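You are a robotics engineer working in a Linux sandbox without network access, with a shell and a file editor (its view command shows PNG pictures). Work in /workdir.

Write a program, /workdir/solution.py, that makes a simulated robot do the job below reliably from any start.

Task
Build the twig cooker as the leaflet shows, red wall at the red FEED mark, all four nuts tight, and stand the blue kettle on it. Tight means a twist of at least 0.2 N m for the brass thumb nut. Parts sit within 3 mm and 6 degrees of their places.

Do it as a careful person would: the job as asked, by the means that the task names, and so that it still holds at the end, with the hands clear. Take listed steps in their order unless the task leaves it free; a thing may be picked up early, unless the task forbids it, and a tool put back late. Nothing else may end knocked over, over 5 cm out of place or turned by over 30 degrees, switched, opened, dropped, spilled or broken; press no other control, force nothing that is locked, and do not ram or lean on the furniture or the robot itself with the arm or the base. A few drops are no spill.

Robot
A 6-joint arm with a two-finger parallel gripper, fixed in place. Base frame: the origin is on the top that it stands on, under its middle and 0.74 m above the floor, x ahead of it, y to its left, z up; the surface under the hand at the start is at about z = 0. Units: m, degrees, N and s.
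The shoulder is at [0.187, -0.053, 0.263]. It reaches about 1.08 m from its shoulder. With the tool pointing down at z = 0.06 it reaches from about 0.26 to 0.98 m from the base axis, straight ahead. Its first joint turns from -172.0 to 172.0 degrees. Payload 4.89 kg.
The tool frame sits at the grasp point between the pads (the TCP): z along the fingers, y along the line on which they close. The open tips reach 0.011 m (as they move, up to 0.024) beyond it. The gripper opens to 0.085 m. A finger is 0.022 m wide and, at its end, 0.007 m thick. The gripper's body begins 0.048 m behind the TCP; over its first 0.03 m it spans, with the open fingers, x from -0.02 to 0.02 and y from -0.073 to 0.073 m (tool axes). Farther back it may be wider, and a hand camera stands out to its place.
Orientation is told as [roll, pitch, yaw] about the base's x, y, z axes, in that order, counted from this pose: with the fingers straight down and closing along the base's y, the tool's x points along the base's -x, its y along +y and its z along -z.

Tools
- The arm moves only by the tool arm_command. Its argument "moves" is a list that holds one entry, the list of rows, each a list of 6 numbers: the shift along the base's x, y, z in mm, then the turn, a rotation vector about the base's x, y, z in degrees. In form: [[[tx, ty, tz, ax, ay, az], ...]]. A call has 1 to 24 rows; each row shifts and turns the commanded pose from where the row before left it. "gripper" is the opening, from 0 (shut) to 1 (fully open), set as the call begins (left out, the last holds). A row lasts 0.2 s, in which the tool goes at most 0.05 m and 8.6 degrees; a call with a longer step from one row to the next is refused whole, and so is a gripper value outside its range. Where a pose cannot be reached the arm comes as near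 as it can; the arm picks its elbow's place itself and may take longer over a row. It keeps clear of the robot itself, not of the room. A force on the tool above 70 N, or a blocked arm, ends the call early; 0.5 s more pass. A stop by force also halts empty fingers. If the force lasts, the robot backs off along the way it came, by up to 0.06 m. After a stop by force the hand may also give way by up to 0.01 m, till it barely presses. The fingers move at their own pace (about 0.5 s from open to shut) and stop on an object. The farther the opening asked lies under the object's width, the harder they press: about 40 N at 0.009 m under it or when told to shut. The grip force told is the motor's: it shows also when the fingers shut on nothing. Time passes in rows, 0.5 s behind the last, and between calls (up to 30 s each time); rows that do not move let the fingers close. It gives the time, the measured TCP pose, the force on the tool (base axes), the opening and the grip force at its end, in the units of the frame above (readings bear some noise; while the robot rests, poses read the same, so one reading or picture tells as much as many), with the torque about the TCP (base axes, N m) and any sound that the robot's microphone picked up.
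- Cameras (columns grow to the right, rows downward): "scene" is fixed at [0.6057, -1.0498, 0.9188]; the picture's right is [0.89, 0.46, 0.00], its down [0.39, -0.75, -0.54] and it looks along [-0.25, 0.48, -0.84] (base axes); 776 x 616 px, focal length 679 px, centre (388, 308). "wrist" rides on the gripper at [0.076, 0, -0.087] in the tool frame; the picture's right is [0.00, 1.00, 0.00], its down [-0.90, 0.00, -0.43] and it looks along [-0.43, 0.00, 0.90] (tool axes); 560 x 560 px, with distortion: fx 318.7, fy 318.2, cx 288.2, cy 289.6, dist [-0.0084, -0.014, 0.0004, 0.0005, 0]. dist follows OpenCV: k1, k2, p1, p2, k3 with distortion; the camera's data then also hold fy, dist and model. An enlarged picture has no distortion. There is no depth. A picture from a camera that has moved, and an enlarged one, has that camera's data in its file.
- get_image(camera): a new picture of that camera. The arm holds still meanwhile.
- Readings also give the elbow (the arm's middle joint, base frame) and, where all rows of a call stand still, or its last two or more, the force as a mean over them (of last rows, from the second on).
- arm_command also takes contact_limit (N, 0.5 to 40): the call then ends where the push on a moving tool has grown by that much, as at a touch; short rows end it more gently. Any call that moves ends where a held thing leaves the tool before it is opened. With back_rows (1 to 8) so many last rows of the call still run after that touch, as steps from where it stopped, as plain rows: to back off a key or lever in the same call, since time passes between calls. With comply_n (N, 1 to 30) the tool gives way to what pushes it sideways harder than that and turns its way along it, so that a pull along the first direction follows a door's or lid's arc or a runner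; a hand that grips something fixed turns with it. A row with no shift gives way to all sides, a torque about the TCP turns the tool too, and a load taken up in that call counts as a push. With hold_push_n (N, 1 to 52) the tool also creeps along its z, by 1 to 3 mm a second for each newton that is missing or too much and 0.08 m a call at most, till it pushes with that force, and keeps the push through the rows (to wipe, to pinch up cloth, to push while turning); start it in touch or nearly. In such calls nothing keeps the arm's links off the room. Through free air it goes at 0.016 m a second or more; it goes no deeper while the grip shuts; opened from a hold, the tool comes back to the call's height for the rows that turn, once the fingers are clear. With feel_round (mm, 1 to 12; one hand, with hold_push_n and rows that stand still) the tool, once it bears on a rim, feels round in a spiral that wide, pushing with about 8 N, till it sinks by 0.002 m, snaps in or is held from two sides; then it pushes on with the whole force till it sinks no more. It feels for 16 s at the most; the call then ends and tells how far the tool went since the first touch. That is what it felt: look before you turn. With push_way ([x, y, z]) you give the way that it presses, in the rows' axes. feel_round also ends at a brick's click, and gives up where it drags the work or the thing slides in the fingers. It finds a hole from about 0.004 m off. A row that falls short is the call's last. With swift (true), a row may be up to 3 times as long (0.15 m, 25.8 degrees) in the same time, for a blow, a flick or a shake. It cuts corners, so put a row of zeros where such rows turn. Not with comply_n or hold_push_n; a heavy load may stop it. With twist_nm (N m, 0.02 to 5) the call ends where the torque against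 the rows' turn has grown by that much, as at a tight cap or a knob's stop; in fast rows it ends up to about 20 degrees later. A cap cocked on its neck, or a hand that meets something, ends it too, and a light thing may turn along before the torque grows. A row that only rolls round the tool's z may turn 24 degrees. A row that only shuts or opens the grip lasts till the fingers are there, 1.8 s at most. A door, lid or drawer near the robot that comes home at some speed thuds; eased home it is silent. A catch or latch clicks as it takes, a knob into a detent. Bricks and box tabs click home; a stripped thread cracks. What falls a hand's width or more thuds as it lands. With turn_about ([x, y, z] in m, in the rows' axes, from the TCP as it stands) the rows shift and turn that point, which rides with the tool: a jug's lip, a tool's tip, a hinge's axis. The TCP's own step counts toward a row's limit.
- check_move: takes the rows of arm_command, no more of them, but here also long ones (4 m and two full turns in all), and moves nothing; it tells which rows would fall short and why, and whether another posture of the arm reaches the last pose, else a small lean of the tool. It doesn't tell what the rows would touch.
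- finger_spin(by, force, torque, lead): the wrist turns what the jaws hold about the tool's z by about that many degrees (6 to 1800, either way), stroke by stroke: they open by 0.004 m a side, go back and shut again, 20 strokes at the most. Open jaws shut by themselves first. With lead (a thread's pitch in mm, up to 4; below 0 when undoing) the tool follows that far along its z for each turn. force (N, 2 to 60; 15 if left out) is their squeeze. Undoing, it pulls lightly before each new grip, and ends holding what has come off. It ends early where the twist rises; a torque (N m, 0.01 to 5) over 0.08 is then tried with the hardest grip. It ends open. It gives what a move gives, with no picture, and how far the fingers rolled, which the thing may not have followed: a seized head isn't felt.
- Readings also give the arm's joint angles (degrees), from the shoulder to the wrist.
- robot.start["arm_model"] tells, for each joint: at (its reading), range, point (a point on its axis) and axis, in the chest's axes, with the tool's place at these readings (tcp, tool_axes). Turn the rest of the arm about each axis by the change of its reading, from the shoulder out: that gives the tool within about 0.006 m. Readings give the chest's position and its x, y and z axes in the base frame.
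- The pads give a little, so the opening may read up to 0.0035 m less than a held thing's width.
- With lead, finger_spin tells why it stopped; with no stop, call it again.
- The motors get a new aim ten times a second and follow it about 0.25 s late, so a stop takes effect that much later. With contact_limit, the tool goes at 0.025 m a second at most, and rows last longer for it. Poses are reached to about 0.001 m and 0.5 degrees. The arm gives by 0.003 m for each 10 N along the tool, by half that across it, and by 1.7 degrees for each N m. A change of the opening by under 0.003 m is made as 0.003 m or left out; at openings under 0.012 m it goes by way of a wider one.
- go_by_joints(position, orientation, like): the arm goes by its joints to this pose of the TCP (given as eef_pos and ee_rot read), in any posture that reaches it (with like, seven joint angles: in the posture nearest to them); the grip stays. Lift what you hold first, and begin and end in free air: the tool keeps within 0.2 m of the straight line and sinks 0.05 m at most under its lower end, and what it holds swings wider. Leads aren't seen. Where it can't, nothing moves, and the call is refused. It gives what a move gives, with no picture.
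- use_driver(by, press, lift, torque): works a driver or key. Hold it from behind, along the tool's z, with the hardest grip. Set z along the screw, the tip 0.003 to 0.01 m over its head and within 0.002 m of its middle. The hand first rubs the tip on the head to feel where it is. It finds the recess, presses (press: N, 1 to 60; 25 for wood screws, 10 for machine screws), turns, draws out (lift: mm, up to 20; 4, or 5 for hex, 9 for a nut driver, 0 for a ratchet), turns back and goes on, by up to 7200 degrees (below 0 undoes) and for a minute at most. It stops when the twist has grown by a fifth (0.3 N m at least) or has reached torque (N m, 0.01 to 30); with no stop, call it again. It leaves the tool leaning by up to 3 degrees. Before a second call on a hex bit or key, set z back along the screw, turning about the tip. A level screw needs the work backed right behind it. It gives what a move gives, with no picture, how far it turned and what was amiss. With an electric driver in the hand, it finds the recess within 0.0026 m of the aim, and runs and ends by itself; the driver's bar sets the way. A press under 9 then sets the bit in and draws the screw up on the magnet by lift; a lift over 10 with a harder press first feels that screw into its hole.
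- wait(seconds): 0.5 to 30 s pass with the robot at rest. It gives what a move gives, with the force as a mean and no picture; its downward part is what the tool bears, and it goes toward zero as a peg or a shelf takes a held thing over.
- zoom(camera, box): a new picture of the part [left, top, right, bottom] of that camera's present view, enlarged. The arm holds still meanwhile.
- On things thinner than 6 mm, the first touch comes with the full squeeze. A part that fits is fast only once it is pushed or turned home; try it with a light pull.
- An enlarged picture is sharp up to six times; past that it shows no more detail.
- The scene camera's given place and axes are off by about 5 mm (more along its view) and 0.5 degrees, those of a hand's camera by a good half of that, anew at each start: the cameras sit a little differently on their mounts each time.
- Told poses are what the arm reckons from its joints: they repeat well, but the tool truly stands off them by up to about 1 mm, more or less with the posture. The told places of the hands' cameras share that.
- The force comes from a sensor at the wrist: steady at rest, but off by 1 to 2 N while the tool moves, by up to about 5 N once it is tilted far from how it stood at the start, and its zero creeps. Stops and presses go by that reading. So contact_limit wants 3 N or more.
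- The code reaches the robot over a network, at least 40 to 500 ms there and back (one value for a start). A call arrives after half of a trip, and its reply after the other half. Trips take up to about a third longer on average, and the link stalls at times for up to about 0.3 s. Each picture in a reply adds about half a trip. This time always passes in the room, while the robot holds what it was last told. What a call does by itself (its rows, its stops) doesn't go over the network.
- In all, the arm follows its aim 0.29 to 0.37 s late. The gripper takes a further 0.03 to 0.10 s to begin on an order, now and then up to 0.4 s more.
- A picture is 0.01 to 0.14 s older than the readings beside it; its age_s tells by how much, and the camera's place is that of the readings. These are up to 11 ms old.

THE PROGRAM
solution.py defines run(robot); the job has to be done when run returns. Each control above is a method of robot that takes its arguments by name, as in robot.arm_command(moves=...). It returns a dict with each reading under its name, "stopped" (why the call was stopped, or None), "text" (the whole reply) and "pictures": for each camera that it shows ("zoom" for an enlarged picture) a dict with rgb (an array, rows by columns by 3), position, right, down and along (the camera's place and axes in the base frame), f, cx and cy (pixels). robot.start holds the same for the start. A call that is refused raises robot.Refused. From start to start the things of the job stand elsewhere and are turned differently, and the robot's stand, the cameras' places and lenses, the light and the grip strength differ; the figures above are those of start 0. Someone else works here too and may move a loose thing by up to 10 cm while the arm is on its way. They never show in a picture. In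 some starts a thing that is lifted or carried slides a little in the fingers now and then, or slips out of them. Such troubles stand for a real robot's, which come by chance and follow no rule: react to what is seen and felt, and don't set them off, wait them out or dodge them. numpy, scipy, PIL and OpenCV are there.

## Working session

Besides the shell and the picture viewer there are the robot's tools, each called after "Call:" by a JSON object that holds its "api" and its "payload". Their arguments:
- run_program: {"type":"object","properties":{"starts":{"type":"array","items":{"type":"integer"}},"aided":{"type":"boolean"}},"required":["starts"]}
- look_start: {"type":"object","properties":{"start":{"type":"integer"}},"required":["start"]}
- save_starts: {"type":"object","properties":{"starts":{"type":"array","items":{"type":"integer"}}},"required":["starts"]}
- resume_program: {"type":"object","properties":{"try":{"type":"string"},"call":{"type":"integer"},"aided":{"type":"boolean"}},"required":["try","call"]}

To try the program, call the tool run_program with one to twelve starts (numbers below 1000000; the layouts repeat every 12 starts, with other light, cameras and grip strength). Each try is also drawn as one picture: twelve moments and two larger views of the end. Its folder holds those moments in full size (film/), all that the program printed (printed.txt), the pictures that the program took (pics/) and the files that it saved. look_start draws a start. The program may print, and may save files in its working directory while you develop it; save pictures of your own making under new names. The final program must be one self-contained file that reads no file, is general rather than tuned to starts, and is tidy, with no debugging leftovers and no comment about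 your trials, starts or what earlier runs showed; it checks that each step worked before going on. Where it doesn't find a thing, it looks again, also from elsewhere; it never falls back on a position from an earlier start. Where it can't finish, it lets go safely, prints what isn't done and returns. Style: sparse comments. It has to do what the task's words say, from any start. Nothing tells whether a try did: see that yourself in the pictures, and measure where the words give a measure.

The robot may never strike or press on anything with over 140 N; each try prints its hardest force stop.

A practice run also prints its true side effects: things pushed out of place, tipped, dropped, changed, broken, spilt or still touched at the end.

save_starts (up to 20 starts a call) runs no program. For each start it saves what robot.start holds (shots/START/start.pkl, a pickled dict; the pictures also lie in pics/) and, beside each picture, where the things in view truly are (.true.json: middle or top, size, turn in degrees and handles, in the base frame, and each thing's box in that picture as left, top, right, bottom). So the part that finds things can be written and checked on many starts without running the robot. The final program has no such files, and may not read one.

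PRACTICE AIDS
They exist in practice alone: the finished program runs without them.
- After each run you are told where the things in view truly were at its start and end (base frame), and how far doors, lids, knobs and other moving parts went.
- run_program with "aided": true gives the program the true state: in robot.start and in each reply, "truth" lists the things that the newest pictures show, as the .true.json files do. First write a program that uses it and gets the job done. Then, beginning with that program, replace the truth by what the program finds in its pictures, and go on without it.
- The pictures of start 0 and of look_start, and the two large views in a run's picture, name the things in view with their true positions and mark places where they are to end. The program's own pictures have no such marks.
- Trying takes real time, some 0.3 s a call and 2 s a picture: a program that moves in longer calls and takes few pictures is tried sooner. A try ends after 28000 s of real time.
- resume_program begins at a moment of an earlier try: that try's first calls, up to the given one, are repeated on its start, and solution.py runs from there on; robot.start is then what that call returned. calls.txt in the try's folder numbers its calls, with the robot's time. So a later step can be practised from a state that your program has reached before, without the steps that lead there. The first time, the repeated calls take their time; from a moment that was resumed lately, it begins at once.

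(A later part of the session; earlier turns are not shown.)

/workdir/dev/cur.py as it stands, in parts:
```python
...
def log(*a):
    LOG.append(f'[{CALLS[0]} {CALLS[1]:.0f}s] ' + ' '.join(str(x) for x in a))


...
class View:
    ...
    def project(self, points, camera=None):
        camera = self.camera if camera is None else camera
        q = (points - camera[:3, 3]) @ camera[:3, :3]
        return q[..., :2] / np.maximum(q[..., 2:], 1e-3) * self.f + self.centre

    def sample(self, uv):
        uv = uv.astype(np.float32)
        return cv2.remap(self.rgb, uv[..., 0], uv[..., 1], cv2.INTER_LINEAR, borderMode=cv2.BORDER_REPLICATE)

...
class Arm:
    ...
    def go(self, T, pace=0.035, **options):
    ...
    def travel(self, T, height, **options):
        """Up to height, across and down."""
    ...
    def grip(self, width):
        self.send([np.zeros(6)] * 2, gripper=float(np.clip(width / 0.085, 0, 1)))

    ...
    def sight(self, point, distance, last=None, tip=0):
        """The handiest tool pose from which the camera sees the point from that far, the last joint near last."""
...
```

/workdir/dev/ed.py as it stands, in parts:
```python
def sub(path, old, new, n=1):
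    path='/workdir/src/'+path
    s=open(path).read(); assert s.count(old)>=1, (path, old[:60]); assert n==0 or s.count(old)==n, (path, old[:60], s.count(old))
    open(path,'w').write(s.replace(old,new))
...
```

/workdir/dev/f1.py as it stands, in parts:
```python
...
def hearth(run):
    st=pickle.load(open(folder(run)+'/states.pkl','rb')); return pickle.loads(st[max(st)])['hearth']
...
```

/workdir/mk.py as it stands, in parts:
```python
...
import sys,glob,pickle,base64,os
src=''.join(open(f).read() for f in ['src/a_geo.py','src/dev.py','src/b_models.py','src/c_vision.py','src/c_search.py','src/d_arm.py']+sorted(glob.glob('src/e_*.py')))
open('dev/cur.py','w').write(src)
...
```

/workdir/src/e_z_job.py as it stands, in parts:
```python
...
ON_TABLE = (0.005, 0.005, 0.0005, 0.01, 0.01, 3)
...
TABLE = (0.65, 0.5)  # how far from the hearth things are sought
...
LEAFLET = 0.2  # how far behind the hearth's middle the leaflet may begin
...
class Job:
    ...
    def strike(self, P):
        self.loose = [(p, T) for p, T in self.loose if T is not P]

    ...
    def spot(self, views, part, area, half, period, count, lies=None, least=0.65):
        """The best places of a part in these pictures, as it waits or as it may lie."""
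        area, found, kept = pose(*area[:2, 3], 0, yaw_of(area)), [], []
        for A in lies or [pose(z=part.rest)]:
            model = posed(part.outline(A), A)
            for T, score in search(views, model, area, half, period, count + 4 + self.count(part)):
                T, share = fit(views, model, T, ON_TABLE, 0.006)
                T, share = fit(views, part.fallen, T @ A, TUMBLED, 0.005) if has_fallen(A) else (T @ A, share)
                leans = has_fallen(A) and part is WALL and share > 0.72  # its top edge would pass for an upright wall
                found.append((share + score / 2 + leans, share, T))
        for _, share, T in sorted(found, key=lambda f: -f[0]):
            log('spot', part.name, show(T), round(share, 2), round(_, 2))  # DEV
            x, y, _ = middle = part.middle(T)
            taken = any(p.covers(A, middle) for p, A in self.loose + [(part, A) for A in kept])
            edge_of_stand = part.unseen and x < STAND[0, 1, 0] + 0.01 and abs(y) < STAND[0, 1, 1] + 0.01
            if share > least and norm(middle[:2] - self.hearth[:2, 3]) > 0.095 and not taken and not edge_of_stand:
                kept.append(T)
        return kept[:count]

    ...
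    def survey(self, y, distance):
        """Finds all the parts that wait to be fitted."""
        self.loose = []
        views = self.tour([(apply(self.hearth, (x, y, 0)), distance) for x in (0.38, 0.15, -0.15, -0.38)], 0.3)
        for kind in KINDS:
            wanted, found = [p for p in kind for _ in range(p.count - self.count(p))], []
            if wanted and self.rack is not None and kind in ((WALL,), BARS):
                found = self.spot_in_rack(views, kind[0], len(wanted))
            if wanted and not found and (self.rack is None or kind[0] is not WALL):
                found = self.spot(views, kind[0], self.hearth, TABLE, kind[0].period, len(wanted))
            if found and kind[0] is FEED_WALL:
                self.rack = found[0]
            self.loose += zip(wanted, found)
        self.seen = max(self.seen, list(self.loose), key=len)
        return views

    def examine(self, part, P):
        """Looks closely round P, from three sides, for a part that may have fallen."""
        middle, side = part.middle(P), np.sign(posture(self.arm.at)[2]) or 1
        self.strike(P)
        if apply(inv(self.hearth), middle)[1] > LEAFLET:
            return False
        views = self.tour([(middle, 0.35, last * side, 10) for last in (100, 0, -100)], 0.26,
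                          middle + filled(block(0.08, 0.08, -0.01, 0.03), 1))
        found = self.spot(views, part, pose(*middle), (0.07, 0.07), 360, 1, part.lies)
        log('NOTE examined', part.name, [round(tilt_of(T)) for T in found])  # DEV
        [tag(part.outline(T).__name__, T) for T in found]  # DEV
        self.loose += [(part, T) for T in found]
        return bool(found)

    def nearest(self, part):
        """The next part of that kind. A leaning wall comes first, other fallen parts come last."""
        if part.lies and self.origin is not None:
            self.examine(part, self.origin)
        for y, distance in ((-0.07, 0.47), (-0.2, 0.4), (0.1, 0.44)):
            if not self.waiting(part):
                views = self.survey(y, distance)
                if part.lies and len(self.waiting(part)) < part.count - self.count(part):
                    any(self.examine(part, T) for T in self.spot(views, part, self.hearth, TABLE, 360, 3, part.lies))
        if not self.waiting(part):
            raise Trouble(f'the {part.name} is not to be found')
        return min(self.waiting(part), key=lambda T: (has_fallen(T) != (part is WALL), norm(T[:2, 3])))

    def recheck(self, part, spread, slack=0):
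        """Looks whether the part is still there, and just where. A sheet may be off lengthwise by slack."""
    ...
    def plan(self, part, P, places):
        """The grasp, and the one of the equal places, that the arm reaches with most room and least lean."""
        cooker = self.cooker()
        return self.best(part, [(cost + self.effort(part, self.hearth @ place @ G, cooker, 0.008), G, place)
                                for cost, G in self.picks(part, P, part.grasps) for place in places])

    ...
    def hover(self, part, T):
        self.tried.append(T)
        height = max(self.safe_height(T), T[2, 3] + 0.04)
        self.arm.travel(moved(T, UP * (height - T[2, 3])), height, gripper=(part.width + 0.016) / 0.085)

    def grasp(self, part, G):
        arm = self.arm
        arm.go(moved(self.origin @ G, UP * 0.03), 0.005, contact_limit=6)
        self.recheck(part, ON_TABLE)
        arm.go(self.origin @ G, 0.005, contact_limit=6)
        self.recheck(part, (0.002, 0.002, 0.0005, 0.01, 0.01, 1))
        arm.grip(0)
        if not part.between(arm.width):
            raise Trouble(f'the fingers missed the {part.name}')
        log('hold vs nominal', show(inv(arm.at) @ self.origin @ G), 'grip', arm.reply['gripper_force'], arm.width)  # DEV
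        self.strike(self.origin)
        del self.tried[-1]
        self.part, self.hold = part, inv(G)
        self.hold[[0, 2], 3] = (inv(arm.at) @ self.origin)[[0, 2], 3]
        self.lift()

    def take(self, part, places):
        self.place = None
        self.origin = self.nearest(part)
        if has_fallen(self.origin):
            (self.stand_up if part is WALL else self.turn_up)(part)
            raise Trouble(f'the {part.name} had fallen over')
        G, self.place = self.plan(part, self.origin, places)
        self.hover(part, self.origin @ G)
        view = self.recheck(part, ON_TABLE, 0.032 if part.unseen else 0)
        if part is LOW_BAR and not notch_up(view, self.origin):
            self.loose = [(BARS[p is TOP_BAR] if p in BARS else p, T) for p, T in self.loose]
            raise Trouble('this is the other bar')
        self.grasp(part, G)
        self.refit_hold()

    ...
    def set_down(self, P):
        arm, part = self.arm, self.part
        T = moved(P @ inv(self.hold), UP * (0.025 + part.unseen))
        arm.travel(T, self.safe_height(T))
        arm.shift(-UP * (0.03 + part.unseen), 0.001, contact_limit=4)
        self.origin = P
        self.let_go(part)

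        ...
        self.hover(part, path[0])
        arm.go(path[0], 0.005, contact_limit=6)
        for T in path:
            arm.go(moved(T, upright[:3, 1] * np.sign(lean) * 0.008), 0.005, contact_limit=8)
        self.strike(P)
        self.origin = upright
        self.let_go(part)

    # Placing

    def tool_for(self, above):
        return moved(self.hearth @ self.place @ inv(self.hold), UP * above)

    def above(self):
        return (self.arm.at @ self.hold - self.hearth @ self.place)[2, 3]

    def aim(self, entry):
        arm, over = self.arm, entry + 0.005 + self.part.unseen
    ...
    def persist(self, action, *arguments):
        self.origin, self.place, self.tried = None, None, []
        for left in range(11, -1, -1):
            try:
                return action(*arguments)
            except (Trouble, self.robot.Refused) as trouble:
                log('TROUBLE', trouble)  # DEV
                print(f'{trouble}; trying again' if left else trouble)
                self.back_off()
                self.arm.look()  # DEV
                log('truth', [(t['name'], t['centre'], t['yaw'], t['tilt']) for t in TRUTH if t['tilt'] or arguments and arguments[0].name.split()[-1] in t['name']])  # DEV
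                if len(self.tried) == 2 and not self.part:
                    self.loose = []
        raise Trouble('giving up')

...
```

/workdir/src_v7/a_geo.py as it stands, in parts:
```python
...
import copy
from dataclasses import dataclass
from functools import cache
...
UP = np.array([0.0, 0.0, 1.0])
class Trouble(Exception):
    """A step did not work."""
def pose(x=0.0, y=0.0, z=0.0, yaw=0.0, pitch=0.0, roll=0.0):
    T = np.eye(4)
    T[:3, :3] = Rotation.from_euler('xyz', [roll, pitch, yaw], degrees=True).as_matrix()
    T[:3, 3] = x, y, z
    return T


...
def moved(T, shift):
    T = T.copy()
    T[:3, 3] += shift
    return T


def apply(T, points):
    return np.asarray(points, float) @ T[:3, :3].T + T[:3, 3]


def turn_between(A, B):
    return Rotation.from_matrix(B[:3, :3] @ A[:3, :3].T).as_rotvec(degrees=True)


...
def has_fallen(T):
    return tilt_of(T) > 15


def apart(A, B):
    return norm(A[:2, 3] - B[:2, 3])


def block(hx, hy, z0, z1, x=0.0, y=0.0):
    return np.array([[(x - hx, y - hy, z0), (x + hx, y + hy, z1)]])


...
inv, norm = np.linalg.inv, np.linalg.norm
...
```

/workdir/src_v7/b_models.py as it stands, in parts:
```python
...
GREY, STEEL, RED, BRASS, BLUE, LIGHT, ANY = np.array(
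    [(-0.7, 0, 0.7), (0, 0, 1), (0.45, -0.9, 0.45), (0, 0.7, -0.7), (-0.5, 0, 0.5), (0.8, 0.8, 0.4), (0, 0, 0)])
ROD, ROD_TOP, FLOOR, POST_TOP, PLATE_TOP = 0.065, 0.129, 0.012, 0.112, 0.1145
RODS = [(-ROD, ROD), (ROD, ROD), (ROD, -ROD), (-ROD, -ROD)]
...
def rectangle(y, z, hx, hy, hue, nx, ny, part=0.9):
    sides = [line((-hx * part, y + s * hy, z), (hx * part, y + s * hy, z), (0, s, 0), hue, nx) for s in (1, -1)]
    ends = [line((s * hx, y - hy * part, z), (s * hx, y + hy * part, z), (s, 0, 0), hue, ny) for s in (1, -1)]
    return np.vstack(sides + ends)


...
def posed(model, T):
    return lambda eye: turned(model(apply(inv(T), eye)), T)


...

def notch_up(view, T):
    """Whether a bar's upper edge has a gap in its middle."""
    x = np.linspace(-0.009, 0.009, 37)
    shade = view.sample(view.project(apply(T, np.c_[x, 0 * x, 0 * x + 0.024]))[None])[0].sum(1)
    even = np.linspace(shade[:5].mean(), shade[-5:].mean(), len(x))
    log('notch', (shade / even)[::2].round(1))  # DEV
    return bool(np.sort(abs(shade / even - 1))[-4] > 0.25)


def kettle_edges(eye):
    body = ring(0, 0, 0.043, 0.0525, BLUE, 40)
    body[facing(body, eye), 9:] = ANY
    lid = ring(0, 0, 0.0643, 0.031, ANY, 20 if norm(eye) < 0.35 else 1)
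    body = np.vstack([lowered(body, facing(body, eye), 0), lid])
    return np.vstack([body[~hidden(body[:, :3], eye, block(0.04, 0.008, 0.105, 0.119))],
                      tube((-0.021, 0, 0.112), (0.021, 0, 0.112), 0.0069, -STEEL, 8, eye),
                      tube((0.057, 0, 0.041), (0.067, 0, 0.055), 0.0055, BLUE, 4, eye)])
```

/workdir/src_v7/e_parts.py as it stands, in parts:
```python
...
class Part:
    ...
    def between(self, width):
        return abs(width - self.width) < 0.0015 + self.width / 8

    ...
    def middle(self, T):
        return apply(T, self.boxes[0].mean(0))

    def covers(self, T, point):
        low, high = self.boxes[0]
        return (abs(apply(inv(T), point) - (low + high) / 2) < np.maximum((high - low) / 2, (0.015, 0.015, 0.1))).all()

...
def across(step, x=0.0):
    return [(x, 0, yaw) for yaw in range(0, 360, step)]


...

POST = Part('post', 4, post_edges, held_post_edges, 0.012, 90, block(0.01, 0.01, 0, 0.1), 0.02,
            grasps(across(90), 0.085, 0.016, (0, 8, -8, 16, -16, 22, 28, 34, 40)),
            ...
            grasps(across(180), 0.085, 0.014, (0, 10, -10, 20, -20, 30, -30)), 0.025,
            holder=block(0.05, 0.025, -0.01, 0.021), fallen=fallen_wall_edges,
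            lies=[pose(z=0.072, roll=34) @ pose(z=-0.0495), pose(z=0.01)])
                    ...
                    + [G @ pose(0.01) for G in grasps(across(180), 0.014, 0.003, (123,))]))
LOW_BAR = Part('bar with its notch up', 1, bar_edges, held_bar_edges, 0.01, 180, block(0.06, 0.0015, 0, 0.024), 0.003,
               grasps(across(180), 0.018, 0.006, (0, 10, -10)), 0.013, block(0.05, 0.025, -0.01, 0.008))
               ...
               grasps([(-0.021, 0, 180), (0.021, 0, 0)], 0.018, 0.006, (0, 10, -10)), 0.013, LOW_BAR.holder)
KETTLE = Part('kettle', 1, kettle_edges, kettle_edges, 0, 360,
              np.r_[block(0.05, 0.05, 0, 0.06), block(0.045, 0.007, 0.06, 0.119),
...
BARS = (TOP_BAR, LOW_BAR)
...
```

View /workdir/v/a.png

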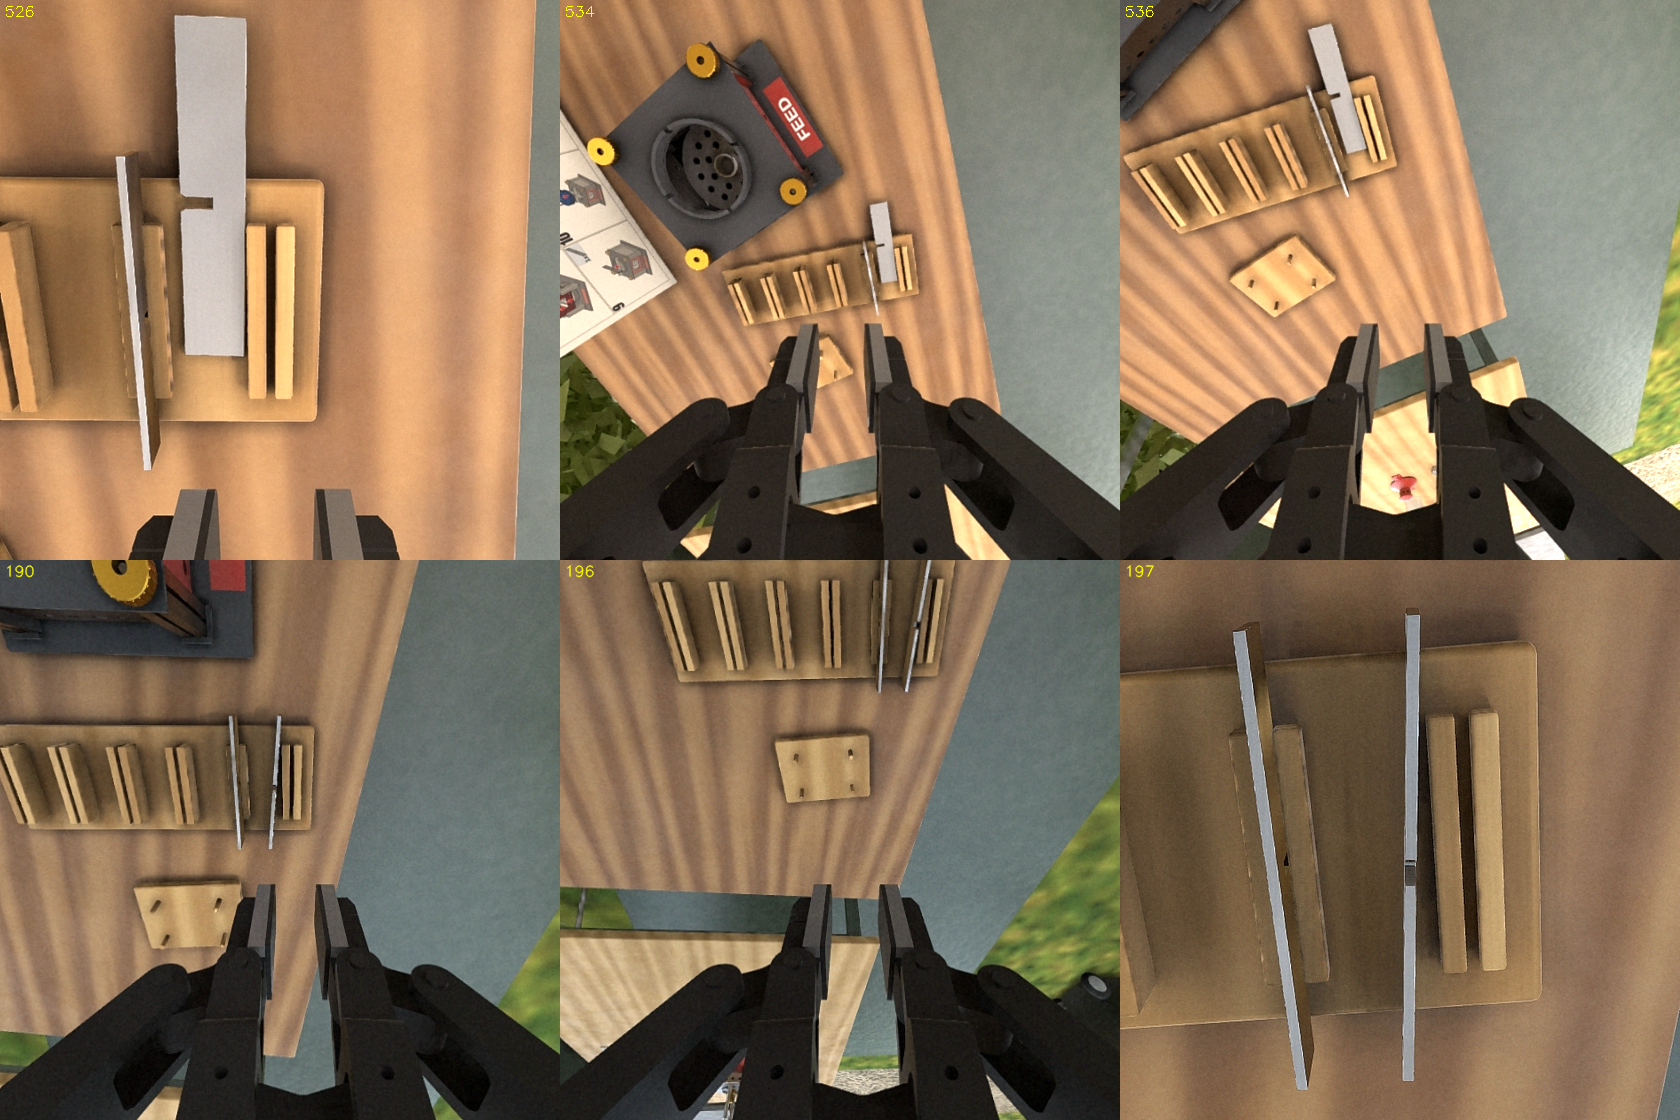

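```bash
cd /workdir && python - <<'E'
import sys; sys.path.insert(0,'dev')
from ed import *
# models
between('b_models.py','def notch_up(view, T):','def kettle_edges','''def flat_bar_edges(eye):
    return rectangle(0, 0.003, 0.06, 0.012, STEEL, 20, 5)


def notch(view, T, y, z):
    """How clearly a bar shows a gap in the middle of its length, along the line at y and z."""
    x = np.linspace(-0.009, 0.009, 37)
    shade = view.sample(view.project(apply(T, np.c_[x, 0 * x + y, 0 * x + z]))[None])[0].sum(1)
    even = np.linspace(shade[:5].mean(), shade[-5:].mean(), len(x))
    log('notch', (shade / even)[::2].round(1))  # DEV
    return np.sort(abs(shade / even - 1))[-4]


''')
sub('e_z_job.py',"if part is LOW_BAR and not notch_up(view, self.origin):","if part is LOW_BAR and notch(view, self.origin, 0, 0.024) < 0.25:")
sub('e_z_job.py',"""else p, T) for p, T in self.loose]
            raise Trouble('this is the other bar')""","""else p, T) for p, T in self.loose]
            self.origin = None
            raise Trouble('this is the other bar')""")
# parts
sub('e_parts.py',"POST = Part(",'''def slot(height):
    """The rack round a sheet: its base and a pair of ribs."""
    return np.r_[block(0.049, 0.02, -0.01, 0), block(0.035, 0.0095, 0, height)]


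POST = Part(''')
sub('e_parts.py',"holder=block(0.05, 0.025, -0.01, 0.021), fallen","holder=slot(0.021), fallen")
between('e_parts.py',"LOW_BAR = Part(","KETTLE = Part(","""FLAT = pose(y=0.012, z=0.0015, roll=90)  # a bar's pose when it lies on a face
LOW_BAR = Part('bar with its notch up', 1, bar_edges, held_bar_edges, 0.01, 180, block(0.06, 0.0015, 0, 0.024), 0.003,
               grasps(across(180), 0.018, 0.006, (0, 10, -10)), 0.013,
               holder=slot(0.008), fallen=posed(flat_bar_edges, inv(FLAT)),
               lies=[pose(z=z) @ FLAT for z in (0, 0.01, 0.018, NUT_TOP)] + [pose(), pose(z=0.01)])
TOP_BAR = replace(LOW_BAR, name='bar with its notch down',
                  grasps=grasps([(-0.021, 0, 180), (0.021, 0, 0)], 0.018, 0.006, (0, 10, -10)))
FLAT_BAR = Part('fallen bar', 0, flat_bar_edges, flat_bar_edges, 0, 360, block(0.06, 0.012, 0, 0.003), 0.024,
                grasps([spot for x in np.linspace(-0.05, 0.05, 7) for spot in across(180, x)], 0, 0.0015, (0,)))
""")
sub('a_geo.py',"from dataclasses import dataclass","from dataclasses import dataclass, replace")
sub('b_models.py',"ROD, ROD_TOP, FLOOR, POST_TOP, PLATE_TOP = 0.065, 0.129, 0.012, 0.112, 0.1145","ROD, ROD_TOP, FLOOR, POST_TOP, PLATE_TOP, NUT_TOP = 0.065, 0.129, 0.012, 0.112, 0.1145, 0.1325")
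# job
sub('e_z_job.py',"""            if share > least and norm(middle[:2] - self.hearth[:2, 3]) > 0.095 and not taken and not edge_of_stand:
""","""            in_cooker = norm(middle[:2] - self.hearth[:2, 3]) < 0.095 and z < PLATE_TOP
            if share > least and not (taken or edge_of_stand or in_cooker):
""")
sub('e_z_job.py',"x, y, _ = middle = part.middle(T)","x, y, z = middle = part.middle(T)")
sub('e_z_job.py',"""                found = self.spot(views, kind[0], self.hearth, TABLE, kind[0].period, len(wanted))
""","""                least = 0.85 if kind is BARS else 0.65
                found = self.spot(views, kind[0], self.hearth, TABLE, kind[0].period, len(wanted), least=least)
""")
sub('e_z_job.py',"""        self.strike(P)
        if apply(inv(self.hearth), middle)[1] > LEAFLET:""","""        self.loose = [(p, T) for p, T in self.loose if not (T is P or p is part and p.covers(T, middle))]
        if apply(inv(self.hearth), middle)[1] > LEAFLET:""")
sub('e_z_job.py',"""        if part.lies and self.origin is not None:
            self.examine""","""        if not self.loose:
            self.survey(-0.07, 0.47)
        if part.lies and self.origin is not None:
            self.examine""")
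sub('e_z_job.py',"""        arm = self.arm
        arm.go(moved(self.origin @ G, UP * 0.03), 0.005, contact_limit=6)
""","""        arm, closing = self.arm, (self.origin @ G)[:3, 1]
        back = UP - closing * closing[2]
        arm.go(moved(self.origin @ G, back / norm(back) * 0.03), 0.005, contact_limit=6)
""")
sub('e_z_job.py',"""        if has_fallen(self.origin):
            (self.stand_up""","""        if has_fallen(self.origin) and part in BARS:
            return self.take_flat(part, places)
        if has_fallen(self.origin):
            (self.stand_up""")
sub('e_z_job.py',"""    # Placing
""",'''    def take_flat(self, part, places):
        """Lays a flat bar across the front nuts, its upper edge outward, and takes it by its faces from there."""
        arm, shelf, fold = self.arm, pose(0, -ROD - 0.003, NUT_TOP), pose(roll=-30)
        self.strike(self.origin)
        self.origin = self.origin @ inv(FLAT)
        self.origin[2, 3] = max(0, self.origin[2, 3])
        arm.travel(arm.sight(self.origin[:3, 3], 0.25), 0.26)
        view = self.recheck(FLAT_BAR, ON_TABLE)
        self.strike(self.origin)
        if (notch(view, self.origin, -0.006, 0.003) > notch(view, self.origin, 0.006, 0.003)) != (part is LOW_BAR):
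            self.origin = self.origin @ pose(yaw=180)
        if apart(self.origin, self.hearth @ shelf) > 0.008 or norm(turn_between(self.origin, self.hearth)) > 8:
            G, _ = self.plan(FLAT_BAR, self.origin, [shelf])
            self.hover(FLAT_BAR, self.origin @ G)
            self.grasp(FLAT_BAR, G)
            self.set_down(self.hearth @ shelf)
            raise Trouble(f'the {part.name} had fallen over')
        self.origin = self.origin @ FLAT
        G, self.place = self.plan(part, self.origin @ fold, places)
        self.hover(part, self.origin @ fold @ G)
        arm.grip(0.033)
        self.grasp(part, fold @ G)  # the closing fingers tip it up
        self.origin, self.hold = self.origin @ fold, self.hold @ fold

    # Placing
''')
sub('e_z_job.py',"for left in range(11, -1, -1):","for left in reversed(range(20)):")
E
python mk.py; cat dev/h_drop.py; grep -c . runs/032_start408/calls.txt; grep "CHECKPOINT 1[56]" runs/032_*/log.txt runs/024_*/log.txt
```

```text
def HACK(job):
    arm = job.arm
    rng = np.random.default_rng(int(abs(job.robot.start['eef_pos'][0]) * 1e4))
    order = [0, 1, 2, 3, 6, 7, 8, 9, 15, 16, 4, 5, 10, 17, 11, 12]
    job.nearest(POST)
    waiting = list(job.loose)
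    for k in order:
        part, place, entry = STEPS[k]
        places = [pose(*place) @ pose(yaw=turn) for turn in np.arange(0, 360, max(part.period, 30))]
        try:
            job.loose, job.tried = list(waiting), []
            if not any(p is part for p, _ in waiting):
                continue
            i = job.nearest(part)
            del waiting[i]
            if part in BARS:
                job.loose[i] = TOP_BAR, job.loose[i][1]
                job.loose = [job.loose[i]] + [x for x in job.loose if x[0] not in BARS]
                part = TOP_BAR
            job.take(part, places)
            T = job.tool_for(entry + 0.03 + part.unseen)
            top, mode = job.safe_height(T), rng.random()
            opening = (part.width + 0.004) / 0.085
            if mode < 0.6:
                h = rng.uniform(0, top - arm.at[2, 3] - 0.03)
                arm.shift(UP * h, 0.03)
                arm.shift(UP * (top - arm.at[2, 3]), 0.02, gripper=opening)
                how = f'rise {h + 0.04:.3f}'
            else:
                arm.go(raised(arm.at, top))
                rows = arm.rows_to(raised(T, top), 0.035)
                n = int(rng.integers(0, 3))
                if n:
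                    arm.send(rows[:n])
                arm.send(rows[n:n + 5], gripper=opening)
                how = f'carry {n}'
            job.part = None
            arm.grip(0.05)
            o = job.origin
            arm.travel(arm.sight(o[:3, 3], 0.4), 0.3)
            arm.look()
            key = part.name.split()[-1] if part not in BARS else 'bar'
            log('DROP', part.name, how, 'from', o[:3, 3].round(3), 'shot', len(SHOTS) - 1, [(t['centre'], t['yaw'], t['tilt']) for t in TRUTH if key in t['name']])
        except (Trouble, job.robot.Refused) as trouble:
            log('DROP failed', part.name, trouble)
            job.back_off()
            if job.part:
                job.withdraw()
    log('FINAL SURVEY', len(SHOTS))
    job.survey(-0.07, 0.47)
    job.survey(-0.2, 0.4)
619
runs/032_start408/log.txt:[542 1045s] CHECKPOINT 15
runs/032_start408/log.txt:[570 1091s] CHECKPOINT 16
runs/032_start415/log.txt:[538 1130s] CHECKPOINT 15
runs/032_start415/log.txt:[563 1175s] CHECKPOINT 16
runs/032_start417/log.txt:[546 1176s] CHECKPOINT 15
runs/032_start417/log.txt:[573 1226s] CHECKPOINT 16
runs/032_start419/log.txt:[662 1334s] CHECKPOINT 15
runs/032_start419/log.txt:[683 1369s] CHECKPOINT 16
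runs/024_start204/log.txt:[560 1094s] CHECKPOINT 15
runs/024_start204/log.txt:[588 1142s] CHECKPOINT 16
runs/024_start205/log.txt:[652 1458s] CHECKPOINT 15
runs/024_start205/log.txt:[678 1506s] CHECKPOINT 16
runs/024_start206/log.txt:[544 1050s] CHECKPOINT 15
runs/024_start206/log.txt:[566 1086s] CHECKPOINT 16
runs/024_start207/log.txt:[552 1053s] CHECKPOINT 15
runs/024_start207/log.txt:[580 1093s] CHECKPOINT 16
runs/024_start208/log.txt:[555 1109s] CHECKPOINT 15
runs/024_start208/log.txt:[576 1145s] CHECKPOINT 16
runs/024_start209/log.txt:[524 1056s] CHECKPOINT 15
runs/024_start209/log.txt:[552 1104s] CHECKPOINT 16
runs/024_start210/log.txt:[628 1210s] CHECKPOINT 15
runs/024_start210/log.txt:[654 1253s] CHECKPOINT 16
runs/024_start211/log.txt:[620 1183s] CHECKPOINT 15
runs/024_start211/log.txt:[648 1228s] CHECKPOINT 16
runs/024_start212/log.txt:[561 1126s] CHECKPOINT 15
runs/024_start212/log.txt:[582 1161s] CHECKPOINT 16
runs/024_start213/log.txt:[547 1121s] CHECKPOINT 15
runs/024_start213/log.txt:[575 1170s] CHECKPOINT 16
runs/024_start214/log.txt:[543 1153s] CHECKPOINT 15
runs/024_start214/log.txt:[564 1192s] CHECKPOINT 16
runs/024_start215/log.txt:[567 1016s] CHECKPOINT 15
runs/024_start215/log.txt:[588 1050s] CHECKPOINT 16
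```

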